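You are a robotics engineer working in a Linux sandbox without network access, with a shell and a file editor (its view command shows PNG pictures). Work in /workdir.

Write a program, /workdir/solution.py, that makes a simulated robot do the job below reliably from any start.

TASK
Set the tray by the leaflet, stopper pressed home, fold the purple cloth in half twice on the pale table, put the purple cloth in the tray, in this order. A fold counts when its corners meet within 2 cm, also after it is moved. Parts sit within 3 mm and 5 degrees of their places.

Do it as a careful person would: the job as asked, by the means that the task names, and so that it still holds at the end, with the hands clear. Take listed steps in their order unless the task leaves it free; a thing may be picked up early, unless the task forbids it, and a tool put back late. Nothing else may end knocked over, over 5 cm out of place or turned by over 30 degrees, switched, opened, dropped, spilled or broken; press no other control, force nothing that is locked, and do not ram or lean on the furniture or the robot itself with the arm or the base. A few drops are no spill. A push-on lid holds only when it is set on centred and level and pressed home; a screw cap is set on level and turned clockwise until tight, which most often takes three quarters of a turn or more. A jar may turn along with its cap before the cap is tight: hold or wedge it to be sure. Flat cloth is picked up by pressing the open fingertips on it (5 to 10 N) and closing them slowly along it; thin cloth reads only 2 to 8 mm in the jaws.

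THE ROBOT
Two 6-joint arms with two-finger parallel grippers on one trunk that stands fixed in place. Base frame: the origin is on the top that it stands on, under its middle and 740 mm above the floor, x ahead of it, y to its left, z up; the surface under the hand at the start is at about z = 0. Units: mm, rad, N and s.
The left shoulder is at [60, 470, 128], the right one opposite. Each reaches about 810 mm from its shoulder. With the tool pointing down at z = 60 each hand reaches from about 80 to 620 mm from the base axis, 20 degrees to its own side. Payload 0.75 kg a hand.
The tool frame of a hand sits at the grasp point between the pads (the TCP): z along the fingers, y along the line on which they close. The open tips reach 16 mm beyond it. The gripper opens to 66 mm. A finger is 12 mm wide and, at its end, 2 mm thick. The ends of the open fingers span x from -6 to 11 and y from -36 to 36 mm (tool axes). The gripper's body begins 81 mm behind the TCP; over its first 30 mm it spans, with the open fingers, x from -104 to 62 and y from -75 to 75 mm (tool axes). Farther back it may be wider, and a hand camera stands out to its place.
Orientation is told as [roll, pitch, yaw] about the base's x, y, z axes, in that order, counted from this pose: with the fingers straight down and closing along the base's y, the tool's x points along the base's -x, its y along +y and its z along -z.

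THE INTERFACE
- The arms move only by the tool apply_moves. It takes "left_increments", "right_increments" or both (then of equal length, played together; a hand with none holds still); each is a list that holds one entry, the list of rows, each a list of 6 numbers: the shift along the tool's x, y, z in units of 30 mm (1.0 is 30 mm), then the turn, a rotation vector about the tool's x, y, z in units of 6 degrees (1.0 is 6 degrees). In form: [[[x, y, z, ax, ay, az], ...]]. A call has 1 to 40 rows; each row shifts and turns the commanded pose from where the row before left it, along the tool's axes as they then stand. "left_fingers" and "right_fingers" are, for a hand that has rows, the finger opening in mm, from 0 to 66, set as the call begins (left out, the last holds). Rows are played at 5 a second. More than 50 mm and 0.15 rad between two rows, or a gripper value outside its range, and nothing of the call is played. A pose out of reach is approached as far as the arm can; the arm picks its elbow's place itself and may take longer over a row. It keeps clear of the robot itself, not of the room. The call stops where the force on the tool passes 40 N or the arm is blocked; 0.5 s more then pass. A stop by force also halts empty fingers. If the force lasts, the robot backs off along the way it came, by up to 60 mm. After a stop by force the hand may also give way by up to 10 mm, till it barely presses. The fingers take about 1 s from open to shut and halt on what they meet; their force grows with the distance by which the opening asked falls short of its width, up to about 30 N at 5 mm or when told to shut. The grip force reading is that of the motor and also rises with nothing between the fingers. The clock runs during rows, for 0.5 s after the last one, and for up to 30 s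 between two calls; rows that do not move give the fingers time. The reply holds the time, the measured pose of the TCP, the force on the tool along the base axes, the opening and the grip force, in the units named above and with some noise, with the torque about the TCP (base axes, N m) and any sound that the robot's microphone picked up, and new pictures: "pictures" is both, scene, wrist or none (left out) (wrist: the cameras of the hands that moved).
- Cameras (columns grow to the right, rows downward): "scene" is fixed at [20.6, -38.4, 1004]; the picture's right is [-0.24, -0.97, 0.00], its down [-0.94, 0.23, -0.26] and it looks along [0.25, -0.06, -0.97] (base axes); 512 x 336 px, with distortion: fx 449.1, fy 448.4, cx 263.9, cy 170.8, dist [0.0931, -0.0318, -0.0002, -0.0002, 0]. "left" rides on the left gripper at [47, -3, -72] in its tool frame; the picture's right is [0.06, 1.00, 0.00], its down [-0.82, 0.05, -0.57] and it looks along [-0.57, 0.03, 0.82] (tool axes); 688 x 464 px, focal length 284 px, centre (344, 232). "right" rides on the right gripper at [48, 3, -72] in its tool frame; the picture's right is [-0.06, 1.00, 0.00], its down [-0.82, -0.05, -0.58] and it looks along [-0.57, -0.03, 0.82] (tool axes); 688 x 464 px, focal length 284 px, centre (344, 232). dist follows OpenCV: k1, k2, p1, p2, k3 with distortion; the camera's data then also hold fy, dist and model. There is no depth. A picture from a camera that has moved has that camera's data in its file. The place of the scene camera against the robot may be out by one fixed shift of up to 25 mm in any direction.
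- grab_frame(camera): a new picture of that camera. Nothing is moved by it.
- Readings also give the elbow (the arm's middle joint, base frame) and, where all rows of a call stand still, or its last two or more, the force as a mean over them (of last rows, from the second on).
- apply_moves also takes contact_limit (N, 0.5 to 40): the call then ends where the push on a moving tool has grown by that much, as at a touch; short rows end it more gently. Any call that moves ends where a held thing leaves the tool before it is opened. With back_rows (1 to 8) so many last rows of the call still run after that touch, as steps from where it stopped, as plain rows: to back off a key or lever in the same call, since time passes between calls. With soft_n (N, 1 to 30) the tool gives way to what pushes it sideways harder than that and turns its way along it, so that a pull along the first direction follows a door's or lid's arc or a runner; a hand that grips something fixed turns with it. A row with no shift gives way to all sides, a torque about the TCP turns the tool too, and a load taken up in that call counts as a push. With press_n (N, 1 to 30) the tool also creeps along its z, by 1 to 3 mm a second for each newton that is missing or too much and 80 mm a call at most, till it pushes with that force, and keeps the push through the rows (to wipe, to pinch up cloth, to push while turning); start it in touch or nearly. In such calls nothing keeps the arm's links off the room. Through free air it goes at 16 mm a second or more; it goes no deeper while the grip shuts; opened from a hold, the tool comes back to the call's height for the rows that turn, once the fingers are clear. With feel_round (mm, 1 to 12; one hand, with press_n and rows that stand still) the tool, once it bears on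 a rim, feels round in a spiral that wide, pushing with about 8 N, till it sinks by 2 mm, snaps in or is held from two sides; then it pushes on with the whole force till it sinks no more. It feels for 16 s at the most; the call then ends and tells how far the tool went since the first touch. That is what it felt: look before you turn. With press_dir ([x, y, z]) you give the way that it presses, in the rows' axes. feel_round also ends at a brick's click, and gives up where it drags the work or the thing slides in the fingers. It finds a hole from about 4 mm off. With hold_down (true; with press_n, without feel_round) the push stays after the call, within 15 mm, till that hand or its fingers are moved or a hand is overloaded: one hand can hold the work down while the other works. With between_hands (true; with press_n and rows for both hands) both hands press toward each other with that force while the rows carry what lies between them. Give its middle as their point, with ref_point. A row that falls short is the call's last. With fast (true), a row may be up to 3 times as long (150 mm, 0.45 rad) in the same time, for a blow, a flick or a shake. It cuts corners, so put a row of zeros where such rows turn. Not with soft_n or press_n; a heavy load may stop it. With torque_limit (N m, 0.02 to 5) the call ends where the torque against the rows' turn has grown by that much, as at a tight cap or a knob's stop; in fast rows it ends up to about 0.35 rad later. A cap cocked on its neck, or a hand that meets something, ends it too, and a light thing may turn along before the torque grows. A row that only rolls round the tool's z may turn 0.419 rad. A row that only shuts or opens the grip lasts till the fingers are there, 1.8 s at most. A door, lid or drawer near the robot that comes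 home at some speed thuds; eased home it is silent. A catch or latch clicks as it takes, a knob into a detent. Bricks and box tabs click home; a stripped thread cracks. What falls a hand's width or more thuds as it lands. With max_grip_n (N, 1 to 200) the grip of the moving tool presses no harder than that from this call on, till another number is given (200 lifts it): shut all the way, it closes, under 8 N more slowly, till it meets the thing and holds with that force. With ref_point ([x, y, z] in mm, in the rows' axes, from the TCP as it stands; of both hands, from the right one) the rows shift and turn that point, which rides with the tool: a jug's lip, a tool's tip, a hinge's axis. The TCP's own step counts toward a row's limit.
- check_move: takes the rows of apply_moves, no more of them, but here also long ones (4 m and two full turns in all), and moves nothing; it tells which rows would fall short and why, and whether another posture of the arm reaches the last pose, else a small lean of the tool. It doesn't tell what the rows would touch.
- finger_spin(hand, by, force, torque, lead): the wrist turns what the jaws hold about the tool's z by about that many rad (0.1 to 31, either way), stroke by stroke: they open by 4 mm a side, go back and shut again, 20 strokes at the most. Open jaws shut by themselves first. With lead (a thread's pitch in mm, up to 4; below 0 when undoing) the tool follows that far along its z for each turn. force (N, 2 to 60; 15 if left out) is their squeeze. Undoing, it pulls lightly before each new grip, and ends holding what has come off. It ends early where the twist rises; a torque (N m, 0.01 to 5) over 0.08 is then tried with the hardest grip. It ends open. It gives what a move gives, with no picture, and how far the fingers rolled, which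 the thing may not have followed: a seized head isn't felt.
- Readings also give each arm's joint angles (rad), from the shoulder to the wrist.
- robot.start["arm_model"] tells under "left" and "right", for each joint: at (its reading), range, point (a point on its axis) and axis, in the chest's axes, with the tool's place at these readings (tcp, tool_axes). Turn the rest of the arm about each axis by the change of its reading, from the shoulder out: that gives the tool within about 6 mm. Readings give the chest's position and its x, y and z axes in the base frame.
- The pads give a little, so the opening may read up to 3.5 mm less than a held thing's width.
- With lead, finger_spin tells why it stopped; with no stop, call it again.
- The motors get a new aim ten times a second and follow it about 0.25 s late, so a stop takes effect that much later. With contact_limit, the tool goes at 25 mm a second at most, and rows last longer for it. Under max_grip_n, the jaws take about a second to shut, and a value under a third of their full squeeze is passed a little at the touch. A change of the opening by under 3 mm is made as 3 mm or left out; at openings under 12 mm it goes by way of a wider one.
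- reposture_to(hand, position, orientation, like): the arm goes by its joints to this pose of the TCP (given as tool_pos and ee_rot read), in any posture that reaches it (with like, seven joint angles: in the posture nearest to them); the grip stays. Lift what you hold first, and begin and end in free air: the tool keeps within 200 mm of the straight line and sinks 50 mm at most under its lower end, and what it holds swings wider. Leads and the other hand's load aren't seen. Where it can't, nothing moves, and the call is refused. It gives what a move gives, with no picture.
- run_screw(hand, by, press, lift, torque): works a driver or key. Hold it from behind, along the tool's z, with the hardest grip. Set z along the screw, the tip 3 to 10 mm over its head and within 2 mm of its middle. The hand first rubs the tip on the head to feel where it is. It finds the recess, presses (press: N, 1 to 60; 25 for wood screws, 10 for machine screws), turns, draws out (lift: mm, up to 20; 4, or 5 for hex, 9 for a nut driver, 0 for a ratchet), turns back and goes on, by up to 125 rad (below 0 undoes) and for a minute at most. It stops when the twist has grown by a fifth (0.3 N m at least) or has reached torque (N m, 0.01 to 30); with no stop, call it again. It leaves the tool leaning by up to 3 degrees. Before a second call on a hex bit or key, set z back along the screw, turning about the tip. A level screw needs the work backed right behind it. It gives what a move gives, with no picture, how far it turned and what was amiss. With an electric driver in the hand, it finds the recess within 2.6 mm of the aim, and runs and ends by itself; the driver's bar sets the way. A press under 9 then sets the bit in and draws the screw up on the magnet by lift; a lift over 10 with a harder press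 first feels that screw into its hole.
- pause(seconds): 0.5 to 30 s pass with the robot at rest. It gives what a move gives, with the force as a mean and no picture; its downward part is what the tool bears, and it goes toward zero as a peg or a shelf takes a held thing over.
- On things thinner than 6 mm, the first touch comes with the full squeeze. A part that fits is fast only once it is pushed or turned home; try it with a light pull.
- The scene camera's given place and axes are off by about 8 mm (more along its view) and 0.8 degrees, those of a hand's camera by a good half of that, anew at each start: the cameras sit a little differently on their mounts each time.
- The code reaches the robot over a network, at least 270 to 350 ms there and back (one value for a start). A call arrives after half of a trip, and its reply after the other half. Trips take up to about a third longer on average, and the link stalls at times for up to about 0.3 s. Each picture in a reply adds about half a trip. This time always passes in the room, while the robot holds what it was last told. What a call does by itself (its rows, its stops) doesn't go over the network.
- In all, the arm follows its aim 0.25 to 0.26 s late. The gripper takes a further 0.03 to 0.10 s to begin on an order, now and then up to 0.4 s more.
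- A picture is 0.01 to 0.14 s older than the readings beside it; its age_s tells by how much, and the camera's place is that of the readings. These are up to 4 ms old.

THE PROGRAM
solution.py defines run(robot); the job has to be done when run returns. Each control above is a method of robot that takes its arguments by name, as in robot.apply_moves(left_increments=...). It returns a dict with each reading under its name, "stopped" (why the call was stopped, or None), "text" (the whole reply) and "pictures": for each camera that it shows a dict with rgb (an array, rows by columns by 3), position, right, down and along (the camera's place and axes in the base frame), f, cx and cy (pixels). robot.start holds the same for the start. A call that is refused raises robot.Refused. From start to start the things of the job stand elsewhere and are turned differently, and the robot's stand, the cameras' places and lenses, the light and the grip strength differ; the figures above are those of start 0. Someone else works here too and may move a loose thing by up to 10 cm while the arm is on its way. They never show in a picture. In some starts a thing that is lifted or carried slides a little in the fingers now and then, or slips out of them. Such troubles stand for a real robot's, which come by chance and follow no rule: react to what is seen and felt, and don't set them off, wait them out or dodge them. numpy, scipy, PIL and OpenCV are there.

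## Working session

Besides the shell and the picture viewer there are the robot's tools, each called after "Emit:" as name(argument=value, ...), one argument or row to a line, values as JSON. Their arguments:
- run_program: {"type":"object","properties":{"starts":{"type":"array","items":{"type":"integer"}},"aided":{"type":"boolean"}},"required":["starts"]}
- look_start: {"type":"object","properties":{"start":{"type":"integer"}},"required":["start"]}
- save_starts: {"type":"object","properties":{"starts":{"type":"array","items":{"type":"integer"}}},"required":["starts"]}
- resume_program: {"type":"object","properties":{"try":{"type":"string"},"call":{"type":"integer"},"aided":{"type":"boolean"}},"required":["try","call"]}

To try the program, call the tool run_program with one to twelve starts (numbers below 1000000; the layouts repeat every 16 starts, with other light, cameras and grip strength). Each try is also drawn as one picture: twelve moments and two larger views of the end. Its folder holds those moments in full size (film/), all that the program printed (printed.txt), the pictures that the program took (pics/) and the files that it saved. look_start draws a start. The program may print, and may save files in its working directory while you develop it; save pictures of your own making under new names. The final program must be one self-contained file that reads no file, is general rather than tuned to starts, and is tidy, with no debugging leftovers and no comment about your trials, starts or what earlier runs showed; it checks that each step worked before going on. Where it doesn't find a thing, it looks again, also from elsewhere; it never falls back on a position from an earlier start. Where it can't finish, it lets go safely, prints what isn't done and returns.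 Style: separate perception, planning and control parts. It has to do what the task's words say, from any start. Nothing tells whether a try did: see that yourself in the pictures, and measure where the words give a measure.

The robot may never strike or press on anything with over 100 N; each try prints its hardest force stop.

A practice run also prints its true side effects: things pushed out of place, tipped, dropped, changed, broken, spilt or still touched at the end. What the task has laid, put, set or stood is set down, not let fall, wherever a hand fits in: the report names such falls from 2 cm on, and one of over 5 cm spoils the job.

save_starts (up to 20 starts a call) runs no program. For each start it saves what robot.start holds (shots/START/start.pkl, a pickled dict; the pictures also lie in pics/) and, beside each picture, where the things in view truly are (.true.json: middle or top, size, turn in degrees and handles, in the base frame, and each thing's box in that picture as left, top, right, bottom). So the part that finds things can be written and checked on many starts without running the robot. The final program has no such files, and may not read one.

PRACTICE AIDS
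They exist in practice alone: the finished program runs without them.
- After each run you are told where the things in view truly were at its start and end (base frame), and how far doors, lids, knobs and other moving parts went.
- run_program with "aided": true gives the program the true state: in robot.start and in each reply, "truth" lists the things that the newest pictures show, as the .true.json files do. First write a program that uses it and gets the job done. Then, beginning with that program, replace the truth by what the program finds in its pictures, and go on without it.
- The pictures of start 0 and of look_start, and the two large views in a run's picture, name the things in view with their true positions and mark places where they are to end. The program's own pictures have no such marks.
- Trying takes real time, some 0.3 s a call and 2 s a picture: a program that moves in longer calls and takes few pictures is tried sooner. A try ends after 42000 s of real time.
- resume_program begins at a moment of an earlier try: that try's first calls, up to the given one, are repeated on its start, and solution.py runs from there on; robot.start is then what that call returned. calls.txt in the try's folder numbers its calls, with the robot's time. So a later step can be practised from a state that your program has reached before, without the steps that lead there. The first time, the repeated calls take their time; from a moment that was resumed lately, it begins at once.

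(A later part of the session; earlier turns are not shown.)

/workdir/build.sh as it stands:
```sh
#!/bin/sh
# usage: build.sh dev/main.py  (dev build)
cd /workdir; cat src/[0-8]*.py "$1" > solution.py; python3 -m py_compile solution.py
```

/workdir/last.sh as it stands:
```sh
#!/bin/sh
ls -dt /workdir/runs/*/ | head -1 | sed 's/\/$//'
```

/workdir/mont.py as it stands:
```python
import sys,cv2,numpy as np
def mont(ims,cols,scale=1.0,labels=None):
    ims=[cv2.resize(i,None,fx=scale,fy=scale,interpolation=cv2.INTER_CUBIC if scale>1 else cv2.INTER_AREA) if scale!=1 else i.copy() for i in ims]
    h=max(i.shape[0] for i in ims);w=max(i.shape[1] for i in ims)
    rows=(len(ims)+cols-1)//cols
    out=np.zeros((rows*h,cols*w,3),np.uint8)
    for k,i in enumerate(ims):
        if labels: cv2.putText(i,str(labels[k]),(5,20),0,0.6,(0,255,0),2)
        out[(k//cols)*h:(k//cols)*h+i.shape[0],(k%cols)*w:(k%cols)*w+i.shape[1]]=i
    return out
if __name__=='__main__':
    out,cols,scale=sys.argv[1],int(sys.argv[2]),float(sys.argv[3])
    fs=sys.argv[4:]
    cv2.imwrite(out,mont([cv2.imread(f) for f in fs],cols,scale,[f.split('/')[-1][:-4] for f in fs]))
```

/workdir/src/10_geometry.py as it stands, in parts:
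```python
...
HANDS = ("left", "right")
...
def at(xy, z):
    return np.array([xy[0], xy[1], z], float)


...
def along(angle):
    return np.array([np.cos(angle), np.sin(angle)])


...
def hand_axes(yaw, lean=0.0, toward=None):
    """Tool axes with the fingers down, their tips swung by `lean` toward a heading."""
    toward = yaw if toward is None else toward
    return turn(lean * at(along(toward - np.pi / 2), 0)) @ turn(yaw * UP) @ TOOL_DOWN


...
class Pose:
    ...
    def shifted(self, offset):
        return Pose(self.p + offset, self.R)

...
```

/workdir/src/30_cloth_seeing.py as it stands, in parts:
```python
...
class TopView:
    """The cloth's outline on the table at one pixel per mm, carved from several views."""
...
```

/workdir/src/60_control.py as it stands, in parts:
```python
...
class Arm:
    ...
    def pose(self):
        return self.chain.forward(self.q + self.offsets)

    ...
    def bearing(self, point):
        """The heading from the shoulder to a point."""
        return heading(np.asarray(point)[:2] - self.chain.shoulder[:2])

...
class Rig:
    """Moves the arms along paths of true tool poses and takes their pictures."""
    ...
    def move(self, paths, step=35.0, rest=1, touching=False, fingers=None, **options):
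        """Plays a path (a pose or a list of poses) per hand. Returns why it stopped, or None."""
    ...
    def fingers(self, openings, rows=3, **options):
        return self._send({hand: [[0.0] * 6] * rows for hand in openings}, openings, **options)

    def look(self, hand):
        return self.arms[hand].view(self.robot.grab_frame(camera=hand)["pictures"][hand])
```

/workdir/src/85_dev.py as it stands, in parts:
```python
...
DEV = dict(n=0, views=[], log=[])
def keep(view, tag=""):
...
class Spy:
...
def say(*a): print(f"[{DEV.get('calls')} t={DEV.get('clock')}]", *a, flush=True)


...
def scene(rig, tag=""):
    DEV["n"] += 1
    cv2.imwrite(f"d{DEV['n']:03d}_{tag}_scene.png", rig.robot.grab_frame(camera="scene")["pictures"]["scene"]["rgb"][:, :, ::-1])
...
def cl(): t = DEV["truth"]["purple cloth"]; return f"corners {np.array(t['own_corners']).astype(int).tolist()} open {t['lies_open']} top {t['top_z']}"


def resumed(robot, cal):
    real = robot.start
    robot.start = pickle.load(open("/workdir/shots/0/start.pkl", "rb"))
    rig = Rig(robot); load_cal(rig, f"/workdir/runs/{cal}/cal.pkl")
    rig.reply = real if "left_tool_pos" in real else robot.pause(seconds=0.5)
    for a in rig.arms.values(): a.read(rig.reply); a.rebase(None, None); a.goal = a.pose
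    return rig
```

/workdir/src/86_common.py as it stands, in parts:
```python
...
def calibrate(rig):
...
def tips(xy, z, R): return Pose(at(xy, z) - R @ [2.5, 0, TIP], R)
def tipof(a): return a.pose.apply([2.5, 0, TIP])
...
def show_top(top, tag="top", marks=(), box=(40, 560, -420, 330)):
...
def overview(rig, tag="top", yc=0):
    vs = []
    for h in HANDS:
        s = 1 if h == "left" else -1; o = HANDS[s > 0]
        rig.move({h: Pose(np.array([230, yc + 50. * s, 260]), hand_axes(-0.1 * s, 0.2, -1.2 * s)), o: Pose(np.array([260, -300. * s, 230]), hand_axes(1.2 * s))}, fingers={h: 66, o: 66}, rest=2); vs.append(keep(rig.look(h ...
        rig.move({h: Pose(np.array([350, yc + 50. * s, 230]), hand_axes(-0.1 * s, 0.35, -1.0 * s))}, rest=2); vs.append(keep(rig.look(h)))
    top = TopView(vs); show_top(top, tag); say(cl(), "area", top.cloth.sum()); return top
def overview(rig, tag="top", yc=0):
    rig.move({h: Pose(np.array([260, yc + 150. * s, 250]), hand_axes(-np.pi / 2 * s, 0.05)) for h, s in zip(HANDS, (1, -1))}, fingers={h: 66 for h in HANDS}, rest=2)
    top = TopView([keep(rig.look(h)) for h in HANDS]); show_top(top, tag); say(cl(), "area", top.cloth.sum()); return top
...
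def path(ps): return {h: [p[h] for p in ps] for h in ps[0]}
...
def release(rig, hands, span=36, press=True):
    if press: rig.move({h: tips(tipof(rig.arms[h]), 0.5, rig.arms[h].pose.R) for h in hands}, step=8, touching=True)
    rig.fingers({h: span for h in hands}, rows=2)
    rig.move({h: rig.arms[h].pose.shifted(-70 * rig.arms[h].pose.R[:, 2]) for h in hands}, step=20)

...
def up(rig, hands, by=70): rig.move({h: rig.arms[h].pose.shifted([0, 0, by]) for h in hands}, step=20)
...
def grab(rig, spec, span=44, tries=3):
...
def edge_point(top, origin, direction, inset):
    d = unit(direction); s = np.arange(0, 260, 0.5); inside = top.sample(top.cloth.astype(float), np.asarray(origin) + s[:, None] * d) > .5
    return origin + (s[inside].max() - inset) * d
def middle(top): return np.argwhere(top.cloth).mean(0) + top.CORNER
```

View /workdir/v/a.png

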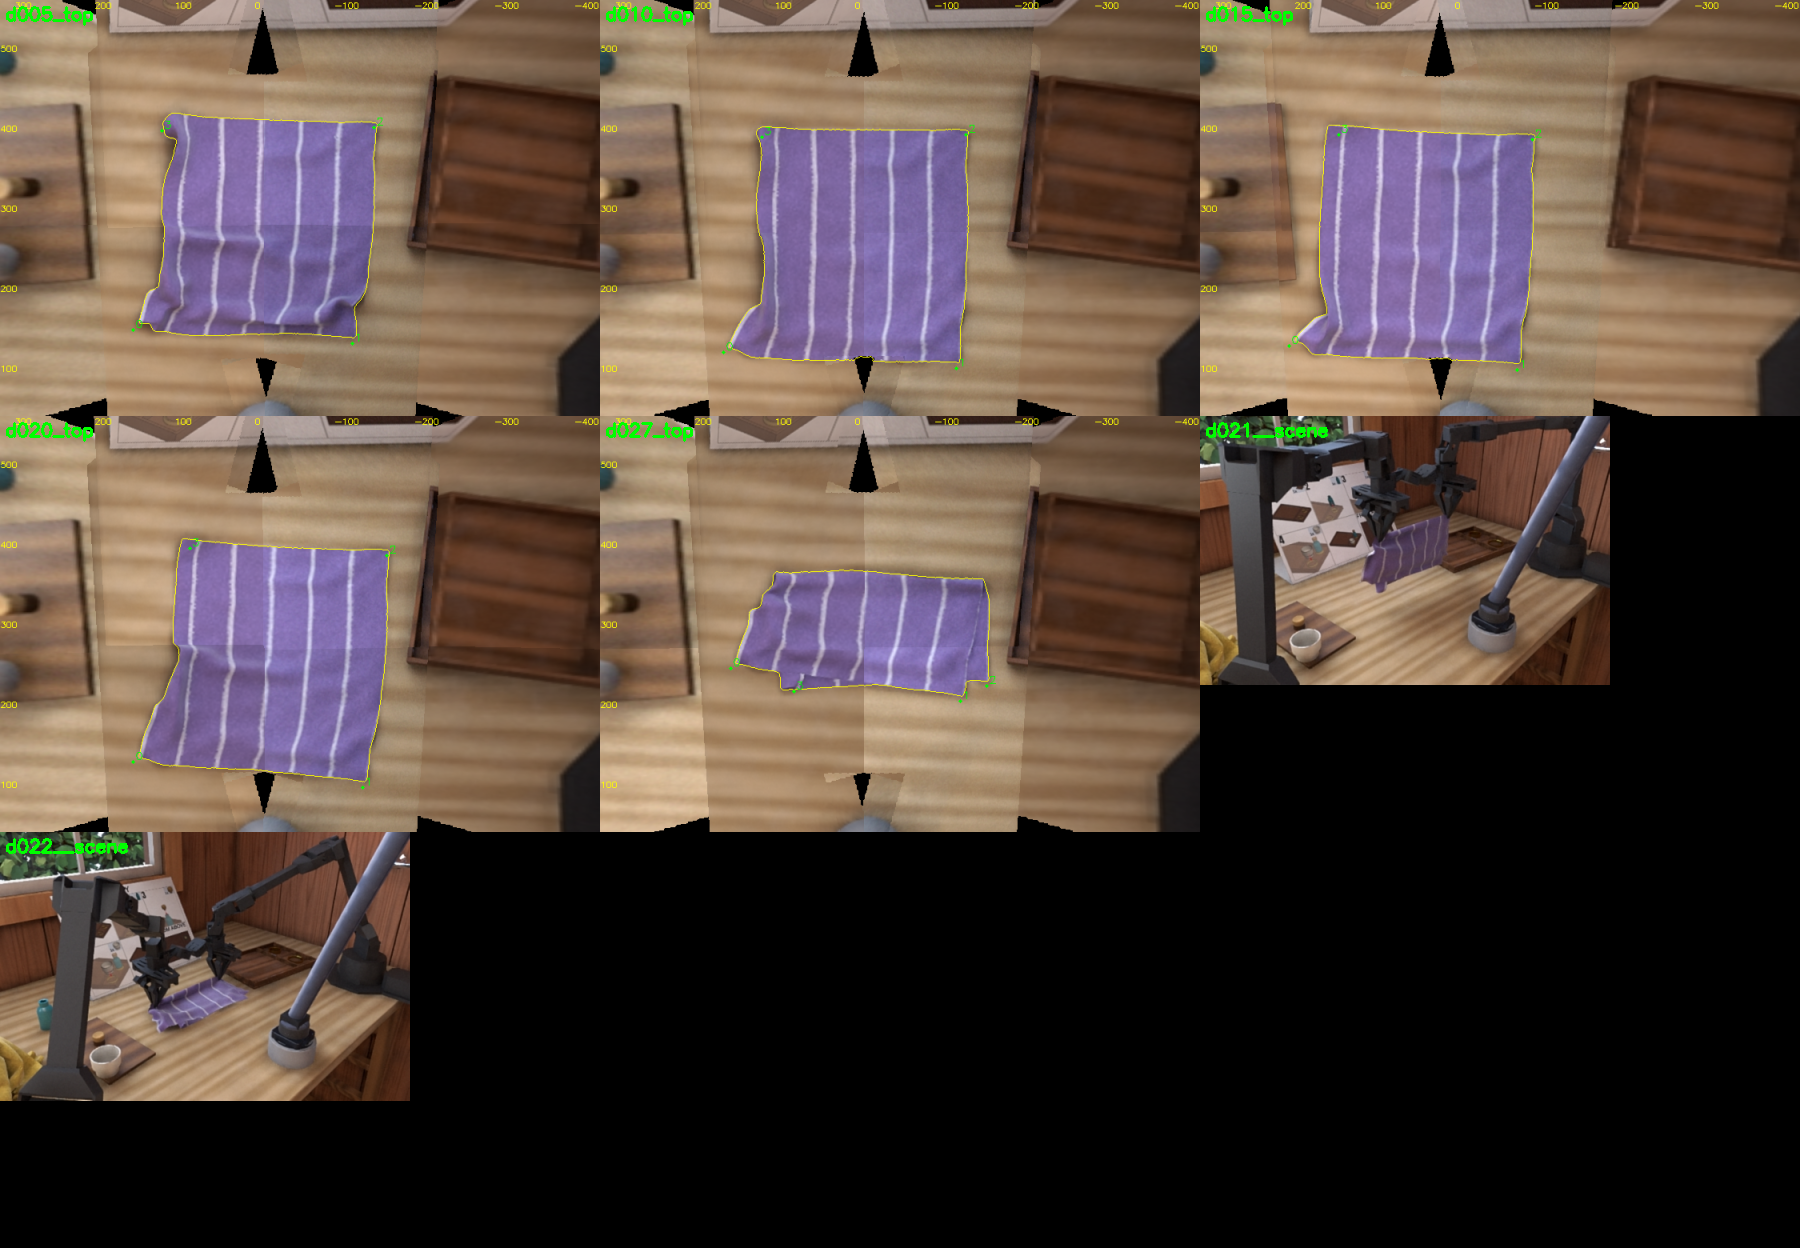

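```bash
cd /workdir
tail -3 runs/020*/calls.txt; cat > dev/e12.py <<'EOF'
def run(robot):
    robot = Spy(robot); rig = resumed(robot, "005_start11"); L, Rr = rig.arms["left"], rig.arms["right"]
    top = overview(rig); c = middle(top); d = along(np.radians(-3))
    rig.move({"left": Pose(np.array([200, 150, 220]), hand_axes(-np.pi, 0.25, 0)), "right": Pose(np.array([350, -130, 200]), hand_axes(0, 0.25, np.pi))})
    spec = {"left": (edge_point(top, c, -d, 12), hand_axes(-np.pi - 0.05, 0.25, -0.05)), "right": (edge_point(top, c, d, 12), hand_axes(-0.05, 0.25, np.pi - 0.05))}
    grab(rig, spec, 50)
    for h in HANDS: keep(rig.look(h), "held")
    def both(dy, z): return {h: tips(xy + dy * along(np.radians(87)), z, R) for h, (xy, R) in spec.items()}
    rig.move(both(0, 190), step=20, rest=3); say(cl(), L.opening, Rr.opening); scene(rig)
    for h in HANDS: keep(rig.look(h), "up")
    rig.move(path([both(60, 185), both(55, 160), both(-80, 20), both(-95, 10)]), step=15); say(cl()); scene(rig)
    release(rig, HANDS, 50)
    rig.move({"left": Pose(np.array([200, 150, 220]), hand_axes(-np.pi, 0.25, 0)), "right": Pose(np.array([350, -160, 200]), hand_axes(0, 0.25, np.pi))})
    top = overview(rig)
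EOF
./build.sh dev/e12.py
```

```text
179 351.1 s apply_moves
180 351.4 s grab_frame
181 352.0 s grab_frame
```

Emit:
resume_program(
  try="020_start11",
  call=179,
  aided=true,
)

```text
start 11: the program crashed; ended at 376 s after 16 calls; force stops 0; side effects: compress cloth is still touched; picture: runs/021_start11/film.png
truly, at the start (base frame, mm): compress tray middle [328.0, -339.0, 11.0], turned -98.0 degrees; teal flask middle [430.0, 79.0, 36.0], turned -140.0 degrees; dipping bowl middle [225.0, 319.0, 29.0], turned -139.0 degrees; cork stopper middle [318.0, 284.0, 21.0], turned -85.0 degrees; purple cloth middle [321.0, 78.0, 18.0], its own corners [[363.0, 110.0, 1.0], [337.0, -11.0, 1.0], [326.0, 122.0, 30.0], [320.0, 204.0, 3.0]], 24% lying open; pale table top [335.0, -10.0, 0.0], turned -90.0 degrees; tray top [334.0, -294.0, 8.0], turned -98.0 degrees; small board middle [308.0, 284.0, 10.0], turned -85.0 degrees; leaflet middle [611.0, -11.0, 133.0], turned -89.0 degrees; yellow t-shirt middle [323.0, 495.0, 35.0], its own corners (two of the hem, then the upper outer ends) [[262.0, 493.0, 2.0], [320.0, 498.0, 1.0], [357.0, 402.0, 1.0], [280.0, 566.0, 1.0]], the middle of its top edge [407.0, 481.0, 2.0], 19% lying open
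truly, at the end (base frame, mm): compress tray middle [328.0, -339.0, 11.0], turned -98.0 degrees; teal flask middle [475.0, 331.0, 36.0], turned -141.0 degrees; dipping bowl middle [225.0, 319.0, 29.0], turned -139.0 degrees; purple cloth middle [281.0, -2.0, 5.0], its own corners [[237.0, 141.0, 1.0], [199.0, -93.0, 3.0], [210.0, -131.0, 6.0], [211.0, 63.0, 2.0]], 42% lying open; pale table top [335.0, -10.0, 0.0], turned -90.0 degrees; tray top [334.0, -294.0, 8.0], turned -98.0 degrees; leaflet middle [611.0, -11.0, 133.0], turned -89.0 degrees; small board middle [308.0, 284.0, 10.0], turned -85.0 degrees
[6 t=356.4] corners [[244, 166, 1], [203, -121, 2], [222, -154, 8], [215, 87, 2]] open 0.49 top 14.0 area 41603
[12 t=370.0] down [(array([ 2.1, -0.6,  0.9]), 12), (array([0.2, 0.4, 4. ]), 16)]
[14 t=374.3] grab 4.3 [(9.1, 29.3), (3.4, 9.9)] [('left', 3.0, 11.6), ('right', 3.0, 9.6)]
Traceback (most recent call last):
  File "solution.py", line 887, in run
    rig.move(both(0, 190), step=20, rest=3); say(cl(), L.opening, Rr.opening); scene(rig)
    ~~~~~~~~^^^^^^^^^^^^^^^^^^^^^^^^^^^^^^^
  File "solution.py", line 621, in move
    commands = {hand: self.arms[hand].commands_for(poses)
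                      ~~~~~~~~~~~~~~~~~~~~~~~~~~~~^^^^^^^
  File "solution.py", line 521, in commands_for
    raise Unfinished(f"the {self.name} hand cannot reach {np.round(pose.p)}")
<run_path>.Unfinished: the right hand cannot reach [359. -12. 132.]
```

```bash
cd /workdir && tail -3 runs/021*/calls.txt; cat > dev/e12b.py <<'EOF'
def run(robot):
    robot = Spy(robot); rig = resumed(robot, "005_start11"); L, Rr = rig.arms["left"], rig.arms["right"]
    xy = {h: tipof(rig.arms[h])[:2] for h in HANDS}; say(xy)
    def both(dy, z, lean): return {"left": tips(xy["left"] + dy * along(np.radians(87)), z, hand_axes(-np.pi - 0.05, 0.35, -0.8)), "right": tips(xy["right"] + dy * along(np.radians(87)), z, hand_axes(-0.05, lean, 1.7))}
    rig.move(path([both(0, 60, 0.3), both(0, 180, 0.45)]), step=20, rest=3); say(cl(), L.opening, Rr.opening); scene(rig)
    for h in HANDS: keep(rig.look(h), "up")
    rig.move(path([both(-60, 175, 0.45), both(-55, 160, 0.45), both(70, 20, 0.35), both(85, 10, 0.35)]), step=15); say(cl()); scene(rig)
    rig.fingers({h: 50 for h in HANDS}); up(rig, HANDS, 60)
    rig.move({"left": Pose(np.array([200, 220, 220]), hand_axes(-np.pi, 0.25, 0)), "right": Pose(np.array([330, -130, 200]), hand_axes(0, 0.25, 1.5))})
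    top = overview(rig)
EOF
./build.sh dev/e12b.py
```

```text
193 374.3 s apply_moves
194 374.6 s grab_frame
195 375.2 s grab_frame
```

Emit:
resume_program(
  try="021_start11",
  call=193,
  aided=true,
)

```text
start 11: the program ran to its end; ended at 400 s after 15 calls; force stops 0; side effects: none; picture: runs/022_start11/film.png
truly, at the start (base frame, mm): compress tray middle [328.0, -339.0, 11.0], turned -98.0 degrees; teal flask middle [430.0, 79.0, 36.0], turned -140.0 degrees; dipping bowl middle [225.0, 319.0, 29.0], turned -139.0 degrees; cork stopper middle [318.0, 284.0, 21.0], turned -85.0 degrees; purple cloth middle [321.0, 78.0, 18.0], its own corners [[363.0, 110.0, 1.0], [337.0, -11.0, 1.0], [326.0, 122.0, 30.0], [320.0, 204.0, 3.0]], 24% lying open; pale table top [335.0, -10.0, 0.0], turned -90.0 degrees; tray top [334.0, -294.0, 8.0], turned -98.0 degrees; small board middle [308.0, 284.0, 10.0], turned -85.0 degrees; leaflet middle [611.0, -11.0, 133.0], turned -89.0 degrees; yellow t-shirt middle [323.0, 495.0, 35.0], its own corners (two of the hem, then the upper outer ends) [[262.0, 493.0, 2.0], [320.0, 498.0, 1.0], [357.0, 402.0, 1.0], [280.0, 566.0, 1.0]], the middle of its top edge [407.0, 481.0, 2.0], 19% lying open
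truly, at the end (base frame, mm): compress tray middle [328.0, -339.0, 11.0], turned -98.0 degrees; teal flask middle [475.0, 331.0, 36.0], turned -141.0 degrees; dipping bowl middle [225.0, 319.0, 29.0], turned -139.0 degrees; cork stopper middle [318.0, 284.0, 21.0], turned -85.0 degrees; purple cloth middle [286.0, 27.0, 10.0], its own corners [[240.0, -14.0, 1.0], [203.0, -16.0, 14.0], [215.0, -49.0, 5.0], [223.0, 11.0, 7.0]], 25% lying open; pale table top [335.0, -10.0, 0.0], turned -90.0 degrees; tray top [334.0, -294.0, 8.0], turned -98.0 degrees; small board middle [308.0, 284.0, 10.0], turned -85.0 degrees; leaflet middle [611.0, -11.0, 133.0], turned -89.0 degrees; yellow t-shirt middle [323.0, 495.0, 35.0], its own corners (two of the hem, then the upper outer ends) [[262.0, 493.0, 2.0], [320.0, 498.0, 1.0], [357.0, 402.0, 1.0], [280.0, 566.0, 1.0]], the middle of its top edge [407.0, 481.0, 2.0], 19% lying open
[None t=374.3] {'left': array([235.8,  -6. ]), 'right': array([351.7, -11.7])}
[1 t=377.8] corners [[226, 33, 49], [218, 17, 100], [221, 12, 63], [205, 38, 89]] open 0.12 top 205.0 3.0 3.0
[5 t=384.9] corners [[240, -14, 1], [204, -12, 15], [218, -46, 6], [223, 12, 6]] open 0.22 top 32.0
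[15 t=399.1] corners [[240, -14, 1], [203, -16, 14], [215, -49, 5], [223, 11, 7]] open 0.25 top 33.0 area 19964
```

```bash
cd /workdir && r=$(./last.sh); python3 mont.py v/a.png 3 0.8 $r/d*_top.png $r/d*scene.png $r/d*up*.png runs/021*/d*held*.png
```

```text
(no output)
```

View /workdir/v/a.png

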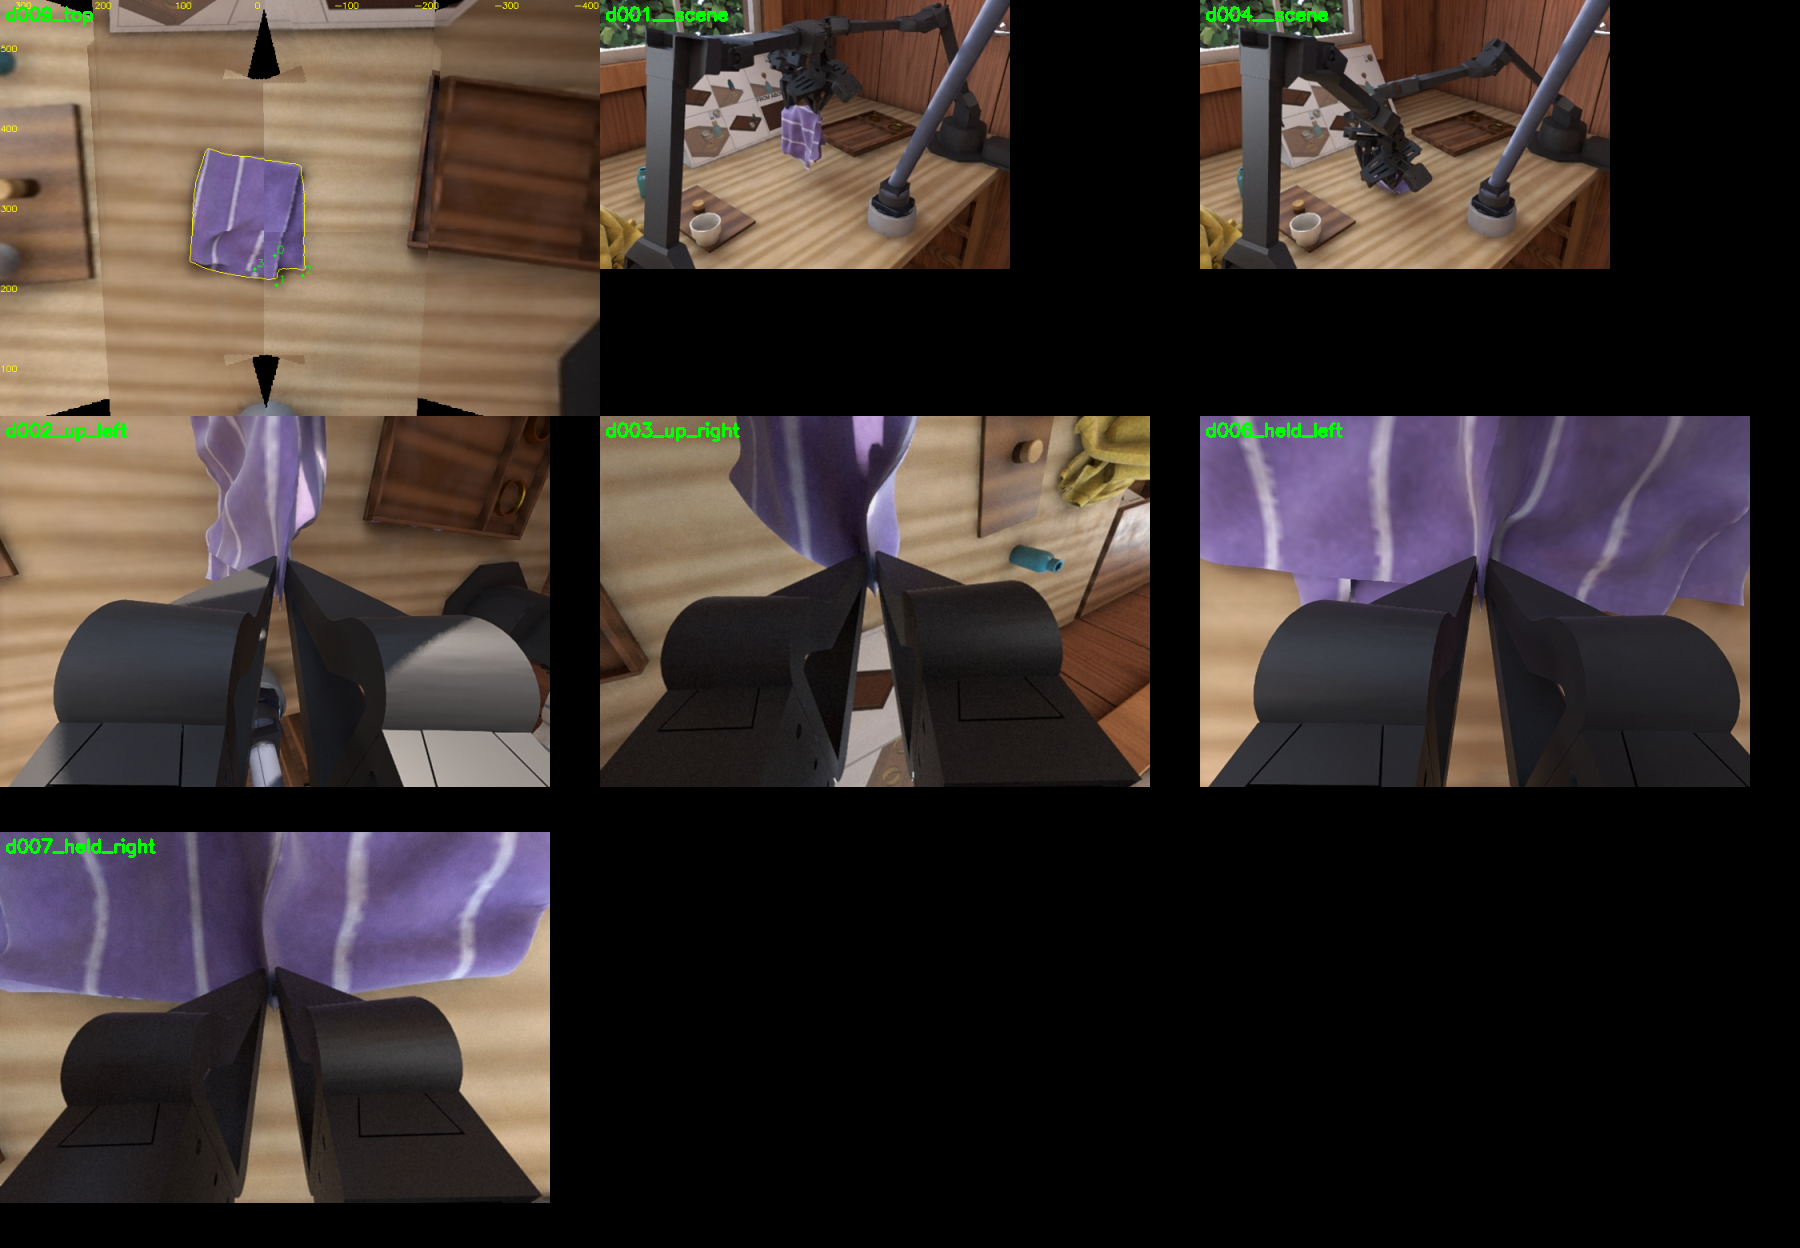

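```bash
cd /workdir
tail -3 runs/022*/calls.txt; cat > dev/e13.py <<'EOF'
def run(robot):
    robot = Spy(robot); rig = resumed(robot, "005_start11"); L, Rr = rig.arms["left"], rig.arms["right"]
    top = overview(rig); c = middle(top); d = along(np.radians(82)); H = "right"
    rig.move({"left": Pose(np.array([250, 260, 240]), hand_axes(-1.2))})
    xy = edge_point(top, c, d, 28); yaw = np.radians(-8)
    grab(rig, {H: (xy, hand_axes(yaw, 0.1, yaw))}, 44)
    keep(rig.look(H), "held")
    rig.move({H: [tips(xy - 30 * d, 70, hand_axes(yaw, 0.15, 1.0)), tips(xy - 80 * d, 175, hand_axes(yaw, 0.25, 1.0))]}, step=20, rest=3); say(cl(), Rr.opening); scene(rig); keep(rig.look(H), "up")
    t = np.array([342., -294]); R = hand_axes(yaw)
    rig.move({H: tips(t - 75 * d, 175, R)}, step=25, rest=4); say(cl(), Rr.opening); scene(rig)
    rig.move({H: [tips(t - 75 * d, 135, R), tips(t + 30 * d, 35, R), tips(t + 45 * d, 18, R)]}, step=15); say(cl()); scene(rig)
    rig.move({H: tips(t + 45 * d, 11, R)}, step=8, touching=True); rig.fingers({H: 50}); up(rig, [H], 80)
    vs = []
    for x in (300, 380):
        rig.move({H: Pose(np.array([x, -330, 220]), hand_axes(1.4, 0.05))}, fingers={H: 66}); vs.append(keep(rig.look(H)))
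    show_top(TopView(vs, 12)); say(cl())
EOF
./build.sh dev/e13.py
```

```text
206 399.1 s apply_moves
207 399.4 s grab_frame
208 400.0 s grab_frame
```

Emit:
resume_program(
  try="022_start11",
  call=206,
  aided=true,
)

```text
start 11: the program ran to its end; ended at 452 s after 29 calls; force stops 0; side effects: none; picture: runs/023_start11/film.png
truly, at the start (base frame, mm): compress tray middle [328.0, -339.0, 11.0], turned -98.0 degrees; teal flask middle [430.0, 79.0, 36.0], turned -140.0 degrees; dipping bowl middle [225.0, 319.0, 29.0], turned -139.0 degrees; cork stopper middle [318.0, 284.0, 21.0], turned -85.0 degrees; purple cloth middle [321.0, 78.0, 18.0], its own corners [[363.0, 110.0, 1.0], [337.0, -11.0, 1.0], [326.0, 122.0, 30.0], [320.0, 204.0, 3.0]], 24% lying open; pale table top [335.0, -10.0, 0.0], turned -90.0 degrees; tray top [334.0, -294.0, 8.0], turned -98.0 degrees; small board middle [308.0, 284.0, 10.0], turned -85.0 degrees; leaflet middle [611.0, -11.0, 133.0], turned -89.0 degrees; yellow t-shirt middle [323.0, 495.0, 35.0], its own corners (two of the hem, then the upper outer ends) [[262.0, 493.0, 2.0], [320.0, 498.0, 1.0], [357.0, 402.0, 1.0], [280.0, 566.0, 1.0]], the middle of its top edge [407.0, 481.0, 2.0], 19% lying open
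truly, at the end (base frame, mm): compress tray middle [328.0, -339.0, 11.0], turned -98.0 degrees; teal flask middle [475.0, 331.0, 36.0], turned -141.0 degrees; dipping bowl middle [225.0, 319.0, 29.0], turned -139.0 degrees; cork stopper middle [318.0, 284.0, 21.0], turned -85.0 degrees; purple cloth middle [322.0, -313.0, 20.0], its own corners [[281.0, -328.0, 9.0], [255.0, -323.0, 15.0], [229.0, -337.0, 19.0], [268.0, -333.0, 17.0]], 21% lying open; pale table top [335.0, -10.0, 0.0], turned -90.0 degrees; tray top [334.0, -294.0, 8.0], turned -98.0 degrees; small board middle [308.0, 284.0, 10.0], turned -85.0 degrees; yellow t-shirt middle [323.0, 495.0, 35.0], its own corners (two of the hem, then the upper outer ends) [[262.0, 493.0, 2.0], [320.0, 498.0, 1.0], [357.0, 402.0, 1.0], [280.0, 566.0, 1.0]], the middle of its top edge [407.0, 481.0, 2.0], 19% lying open; leaflet middle [611.0, -11.0, 133.0], turned -89.0 degrees
[6 t=404.4] corners [[240, -14, 1], [203, -16, 14], [215, -49, 5], [223, 11, 7]] open 0.25 top 33.0 area 19911
[12 t=417.8] down [(array([0.6, 1.2, 4.7]), 13)]
[14 t=425.7] grab 7.9 [(2.3, 6.2)] [('right', 2.3, 6.5)]
[16 t=429.7] corners [[188, -1, 39], [204, -45, 108], [182, -39, 85], [185, 0, 72]] open 0.11 top 204.0 2.3
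[19 t=435.2] corners [[269, -313, 34], [253, -381, 104], [239, -352, 82], [273, -304, 66]] open 0.11 top 200.0 2.3
[21 t=439.8] corners [[283, -318, 9], [272, -320, 29], [231, -319, 14], [276, -318, 16]] open 0.21 top 56.0
[29 t=451.6] corners [[281, -328, 9], [255, -323, 15], [229, -337, 19], [268, -333, 17]] open 0.21 top 51.0
```

```bash
cd /workdir && r=$(./last.sh); python3 mont.py v/a.png 4 0.65 $r/d*_top.png $r/d*scene.png $r/d*up*.png $r/d*held*.png $(ls $r/d*__right.png | tail -1)
```

```text
(no output)
```

View /workdir/v/a.png

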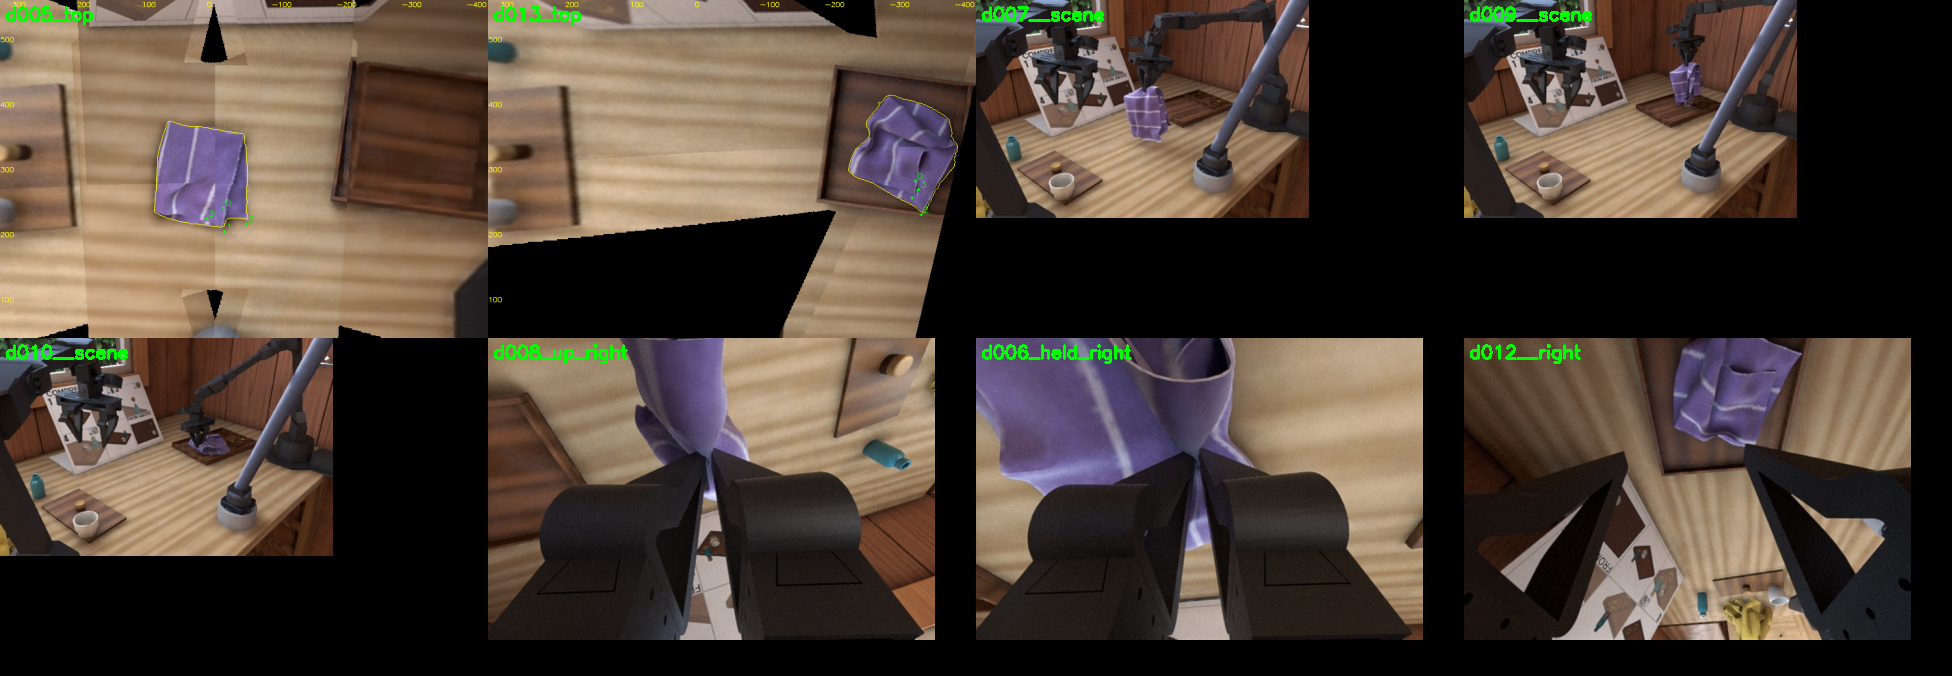

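```bash
cd /workdir && sed -e 's/edge_point(top, c, d, 28)/edge_point(top, c, d, 24)/; s/yaw))}, 44)/yaw))}, 62)/' dev/e13.py > dev/e13b.py && ./build.sh dev/e13b.py
```

```text
(no output)
```

Emit:
resume_program(
  try="022_start11",
  call=206,
  aided=true,
)

```text
start 11: the program ran to its end; ended at 452 s after 29 calls; force stops 0; side effects: none; picture: runs/024_start11/film.png
truly, at the start (base frame, mm): compress tray middle [328.0, -339.0, 11.0], turned -98.0 degrees; teal flask middle [430.0, 79.0, 36.0], turned -140.0 degrees; dipping bowl middle [225.0, 319.0, 29.0], turned -139.0 degrees; cork stopper middle [318.0, 284.0, 21.0], turned -85.0 degrees; purple cloth middle [321.0, 78.0, 18.0], its own corners [[363.0, 110.0, 1.0], [337.0, -11.0, 1.0], [326.0, 122.0, 30.0], [320.0, 204.0, 3.0]], 24% lying open; pale table top [335.0, -10.0, 0.0], turned -90.0 degrees; tray top [334.0, -294.0, 8.0], turned -98.0 degrees; small board middle [308.0, 284.0, 10.0], turned -85.0 degrees; leaflet middle [611.0, -11.0, 133.0], turned -89.0 degrees; yellow t-shirt middle [323.0, 495.0, 35.0], its own corners (two of the hem, then the upper outer ends) [[262.0, 493.0, 2.0], [320.0, 498.0, 1.0], [357.0, 402.0, 1.0], [280.0, 566.0, 1.0]], the middle of its top edge [407.0, 481.0, 2.0], 19% lying open
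truly, at the end (base frame, mm): compress tray middle [328.0, -339.0, 11.0], turned -98.0 degrees; teal flask middle [475.0, 331.0, 36.0], turned -141.0 degrees; dipping bowl middle [225.0, 319.0, 29.0], turned -139.0 degrees; cork stopper middle [318.0, 284.0, 21.0], turned -85.0 degrees; purple cloth middle [335.0, -306.0, 18.0], its own corners [[281.0, -358.0, 9.0], [256.0, -339.0, 22.0], [265.0, -378.0, 15.0], [279.0, -330.0, 16.0]], 23% lying open; pale table top [335.0, -10.0, 0.0], turned -90.0 degrees; tray top [334.0, -294.0, 8.0], turned -98.0 degrees; small board middle [308.0, 284.0, 10.0], turned -85.0 degrees; yellow t-shirt middle [323.0, 495.0, 35.0], its own corners (two of the hem, then the upper outer ends) [[262.0, 493.0, 2.0], [320.0, 498.0, 1.0], [357.0, 402.0, 1.0], [280.0, 566.0, 1.0]], the middle of its top edge [407.0, 481.0, 2.0], 19% lying open; leaflet middle [611.0, -11.0, 133.0], turned -89.0 degrees
[6 t=404.4] corners [[240, -14, 1], [203, -16, 14], [215, -49, 5], [223, 11, 7]] open 0.25 top 33.0 area 19917
[12 t=417.8] down [(array([1.1, 1. , 4.9]), 6)]
[14 t=425.7] grab 7.9 [(2.7, 6.5)] [('right', 2.7, 6.2)]
[16 t=429.7] corners [[240, 12, 37], [214, -17, 80], [219, -14, 46], [229, 18, 67]] open 0.08 top 199.0 2.7
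[19 t=435.4] corners [[278, -341, 45], [261, -355, 88], [259, -355, 55], [280, -328, 74]] open 0.08 top 204.0 2.7
[21 t=439.9] corners [[283, -340, 9], [262, -320, 23], [265, -356, 18], [283, -313, 17]] open 0.21 top 48.0
[29 t=451.6] corners [[281, -358, 9], [256, -339, 22], [265, -378, 15], [279, -330, 16]] open 0.23 top 48.0
```

```bash
cd /workdir && r=$(./last.sh); python3 mont.py v/a.png 3 0.65 $r/d*13_top.png $r/d00[79]*scene.png $r/d*up*.png $r/d*held*.png $(ls $r/d*__right.png | tail -1)
```

```text
(no output)
```

View /workdir/v/a.png

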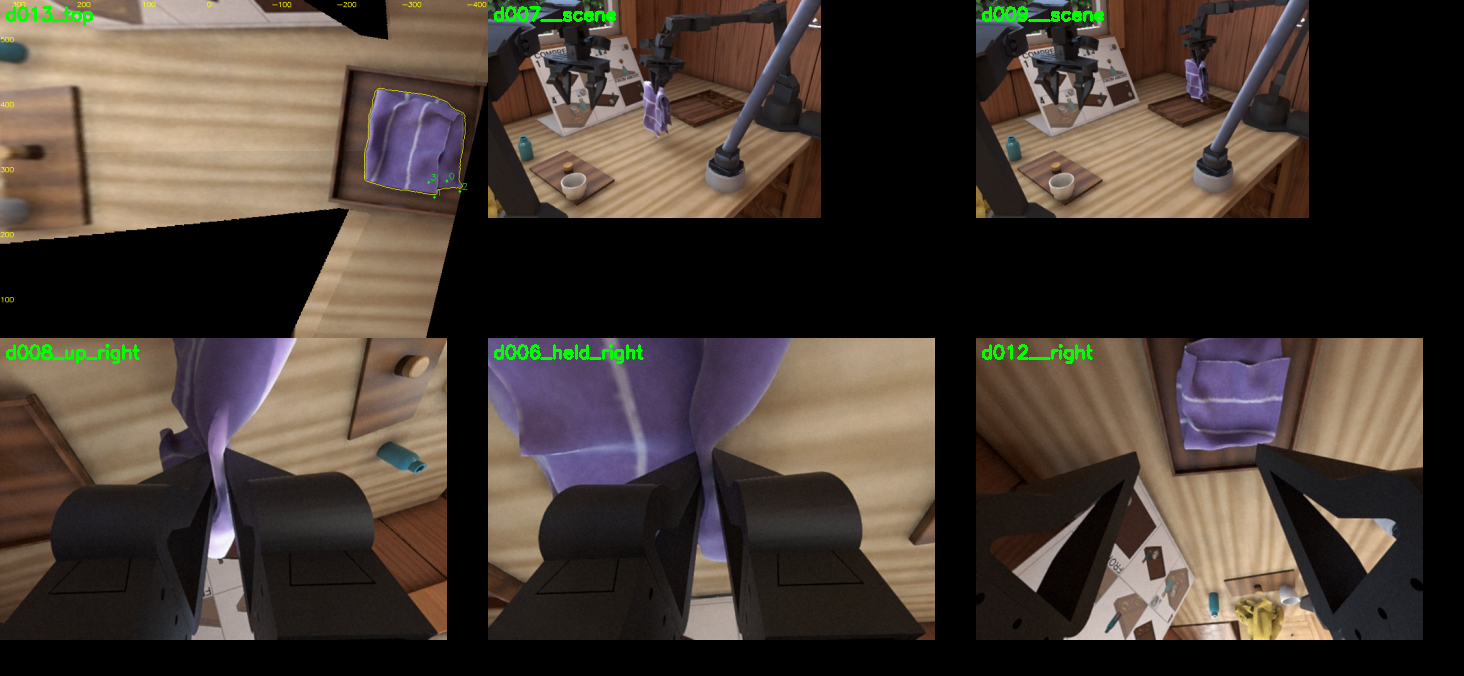

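```bash
cd /workdir
cat > dev/e14.py <<'EOF'
def run(robot):
    robot = Spy(robot); rig = Rig(robot); L, Rr = rig.arms["left"], rig.arms["right"]
    calibrate(rig)
    T = DEV["truth"]; t = T["compress tray"]; c = np.array(t["centre"][:2]); a = np.radians(t["yaw"]); u = along(a); w = along(a + np.pi / 2)
    rig.move({"left": Pose(np.array([250, 260, 240]), hand_axes(-1.2))})
    for p, z, yaw, lean in ((c, 240, a + np.pi / 2, 0.0), (c + 105 * u, 150, a + np.pi / 2, 0.0), (c + 105 * u + 45 * w, 90, a + np.pi / 2, 0.0), (c + 105 * u - 45 * w, 90, a + np.pi / 2, 0.0), (c + 40 * u, 120, a, 0.2), (c + 60 * u, 60, a, 0.5)):
        try: rig.move({"right": Pose(at(p, z), hand_axes(yaw, lean))}, rest=3); keep(rig.look("right"), "tray")
        except Unfinished as e: print(e)
    rig.move({"right": Pose(at(c, 220), hand_axes(0))})
    for name in ("teal flask", "dipping bowl", "cork stopper"):
        p = np.array(T[name]["centre"][:2]); b = L.bearing(p)
        for back, z, lean in ((20, 150, 0.0), (40, 100, 0.4)):
            try:
                rig.move({"left": Pose(at(p - back * along(b), 190), hand_axes(b, lean + 0.1))})
                rig.move({"left": Pose(at(p - back * along(b), z), hand_axes(b, lean))}, rest=3); keep(rig.look("left"), name[-5:].strip())
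            except Unfinished as e: print(e)
        rig.move({"left": L.pose.shifted([0, 0, 70])})
EOF
./build.sh dev/e14.py
```

```text
(no output)
```

Emit:
run_program(
  starts=[2],
  aided=true,
)

```text
start 2: the program ran to its end; ended at 81 s after 37 calls; force stops 0; side effects: none; picture: runs/025_start2/film.png
truly, at the start (base frame, mm): compress tray middle [313.0, -361.0, 11.0], turned -87.0 degrees; teal flask middle [424.0, -4.0, 36.0], turned 23.0 degrees; dipping bowl middle [205.0, 243.0, 29.0], turned -119.0 degrees; cork stopper middle [318.0, 243.0, 21.0], turned -94.0 degrees; purple cloth middle [326.0, -6.0, 20.0], its own corners [[344.0, 39.0, 3.0], [346.0, -89.0, 1.0], [331.0, 1.0, 36.0], [295.0, 84.0, 1.0]], 26% lying open; pale table top [335.0, -60.0, 0.0], turned -90.0 degrees; tray top [311.0, -317.0, 8.0], turned -87.0 degrees; small board middle [308.0, 243.0, 10.0], turned -94.0 degrees; leaflet middle [615.0, -70.0, 133.0], turned -92.0 degrees; yellow t-shirt middle [323.0, 445.0, 35.0], its own corners (two of the hem, then the upper outer ends) [[262.0, 443.0, 2.0], [320.0, 448.0, 1.0], [357.0, 352.0, 1.0], [280.0, 516.0, 1.0]], the middle of its top edge [407.0, 431.0, 2.0], 19% lying open
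truly, at the end (base frame, mm): compress tray middle [313.0, -361.0, 11.0], turned -87.0 degrees; teal flask middle [424.0, -4.0, 36.0], turned 23.0 degrees; dipping bowl middle [205.0, 243.0, 29.0], turned -119.0 degrees; cork stopper middle [318.0, 243.0, 21.0], turned -94.0 degrees; purple cloth middle [326.0, -6.0, 20.0], its own corners [[344.0, 39.0, 3.0], [346.0, -89.0, 1.0], [331.0, 1.0, 36.0], [295.0, 84.0, 1.0]], 26% lying open; pale table top [335.0, -60.0, 0.0], turned -90.0 degrees; tray top [311.0, -317.0, 8.0], turned -87.0 degrees; small board middle [308.0, 243.0, 10.0], turned -94.0 degrees; yellow t-shirt middle [323.0, 445.0, 35.0], its own corners (two of the hem, then the upper outer ends) [[262.0, 443.0, 2.0], [320.0, 448.0, 1.0], [357.0, 352.0, 1.0], [280.0, 516.0, 1.0]], the middle of its top edge [407.0, 431.0, 2.0], 19% lying open; leaflet middle [615.0, -70.0, 133.0], turned -92.0 degrees
True 277 945
[[-0.14  0.11 -0.32 -0.22  0.4   0.51 -1.97 -2.35  9.01  0.03  0.27 -0.01]
 [ 0.61  0.07 -0.14 -1.38 -0.76  3.87 -0.41  0.14  0.9   0.25 -0.13  0.27]]
the left hand cannot reach [412.  12. 190.]
the left hand cannot reach [190. 267. 166.]
```

```bash
cd /workdir && r=$(./last.sh); python3 mont.py v/a.png 3 0.9 $r/d*tray*.png $r/d*flask*.png $r/d*bowl*.png $r/d*opper*.png
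```

```text
(no output)
```

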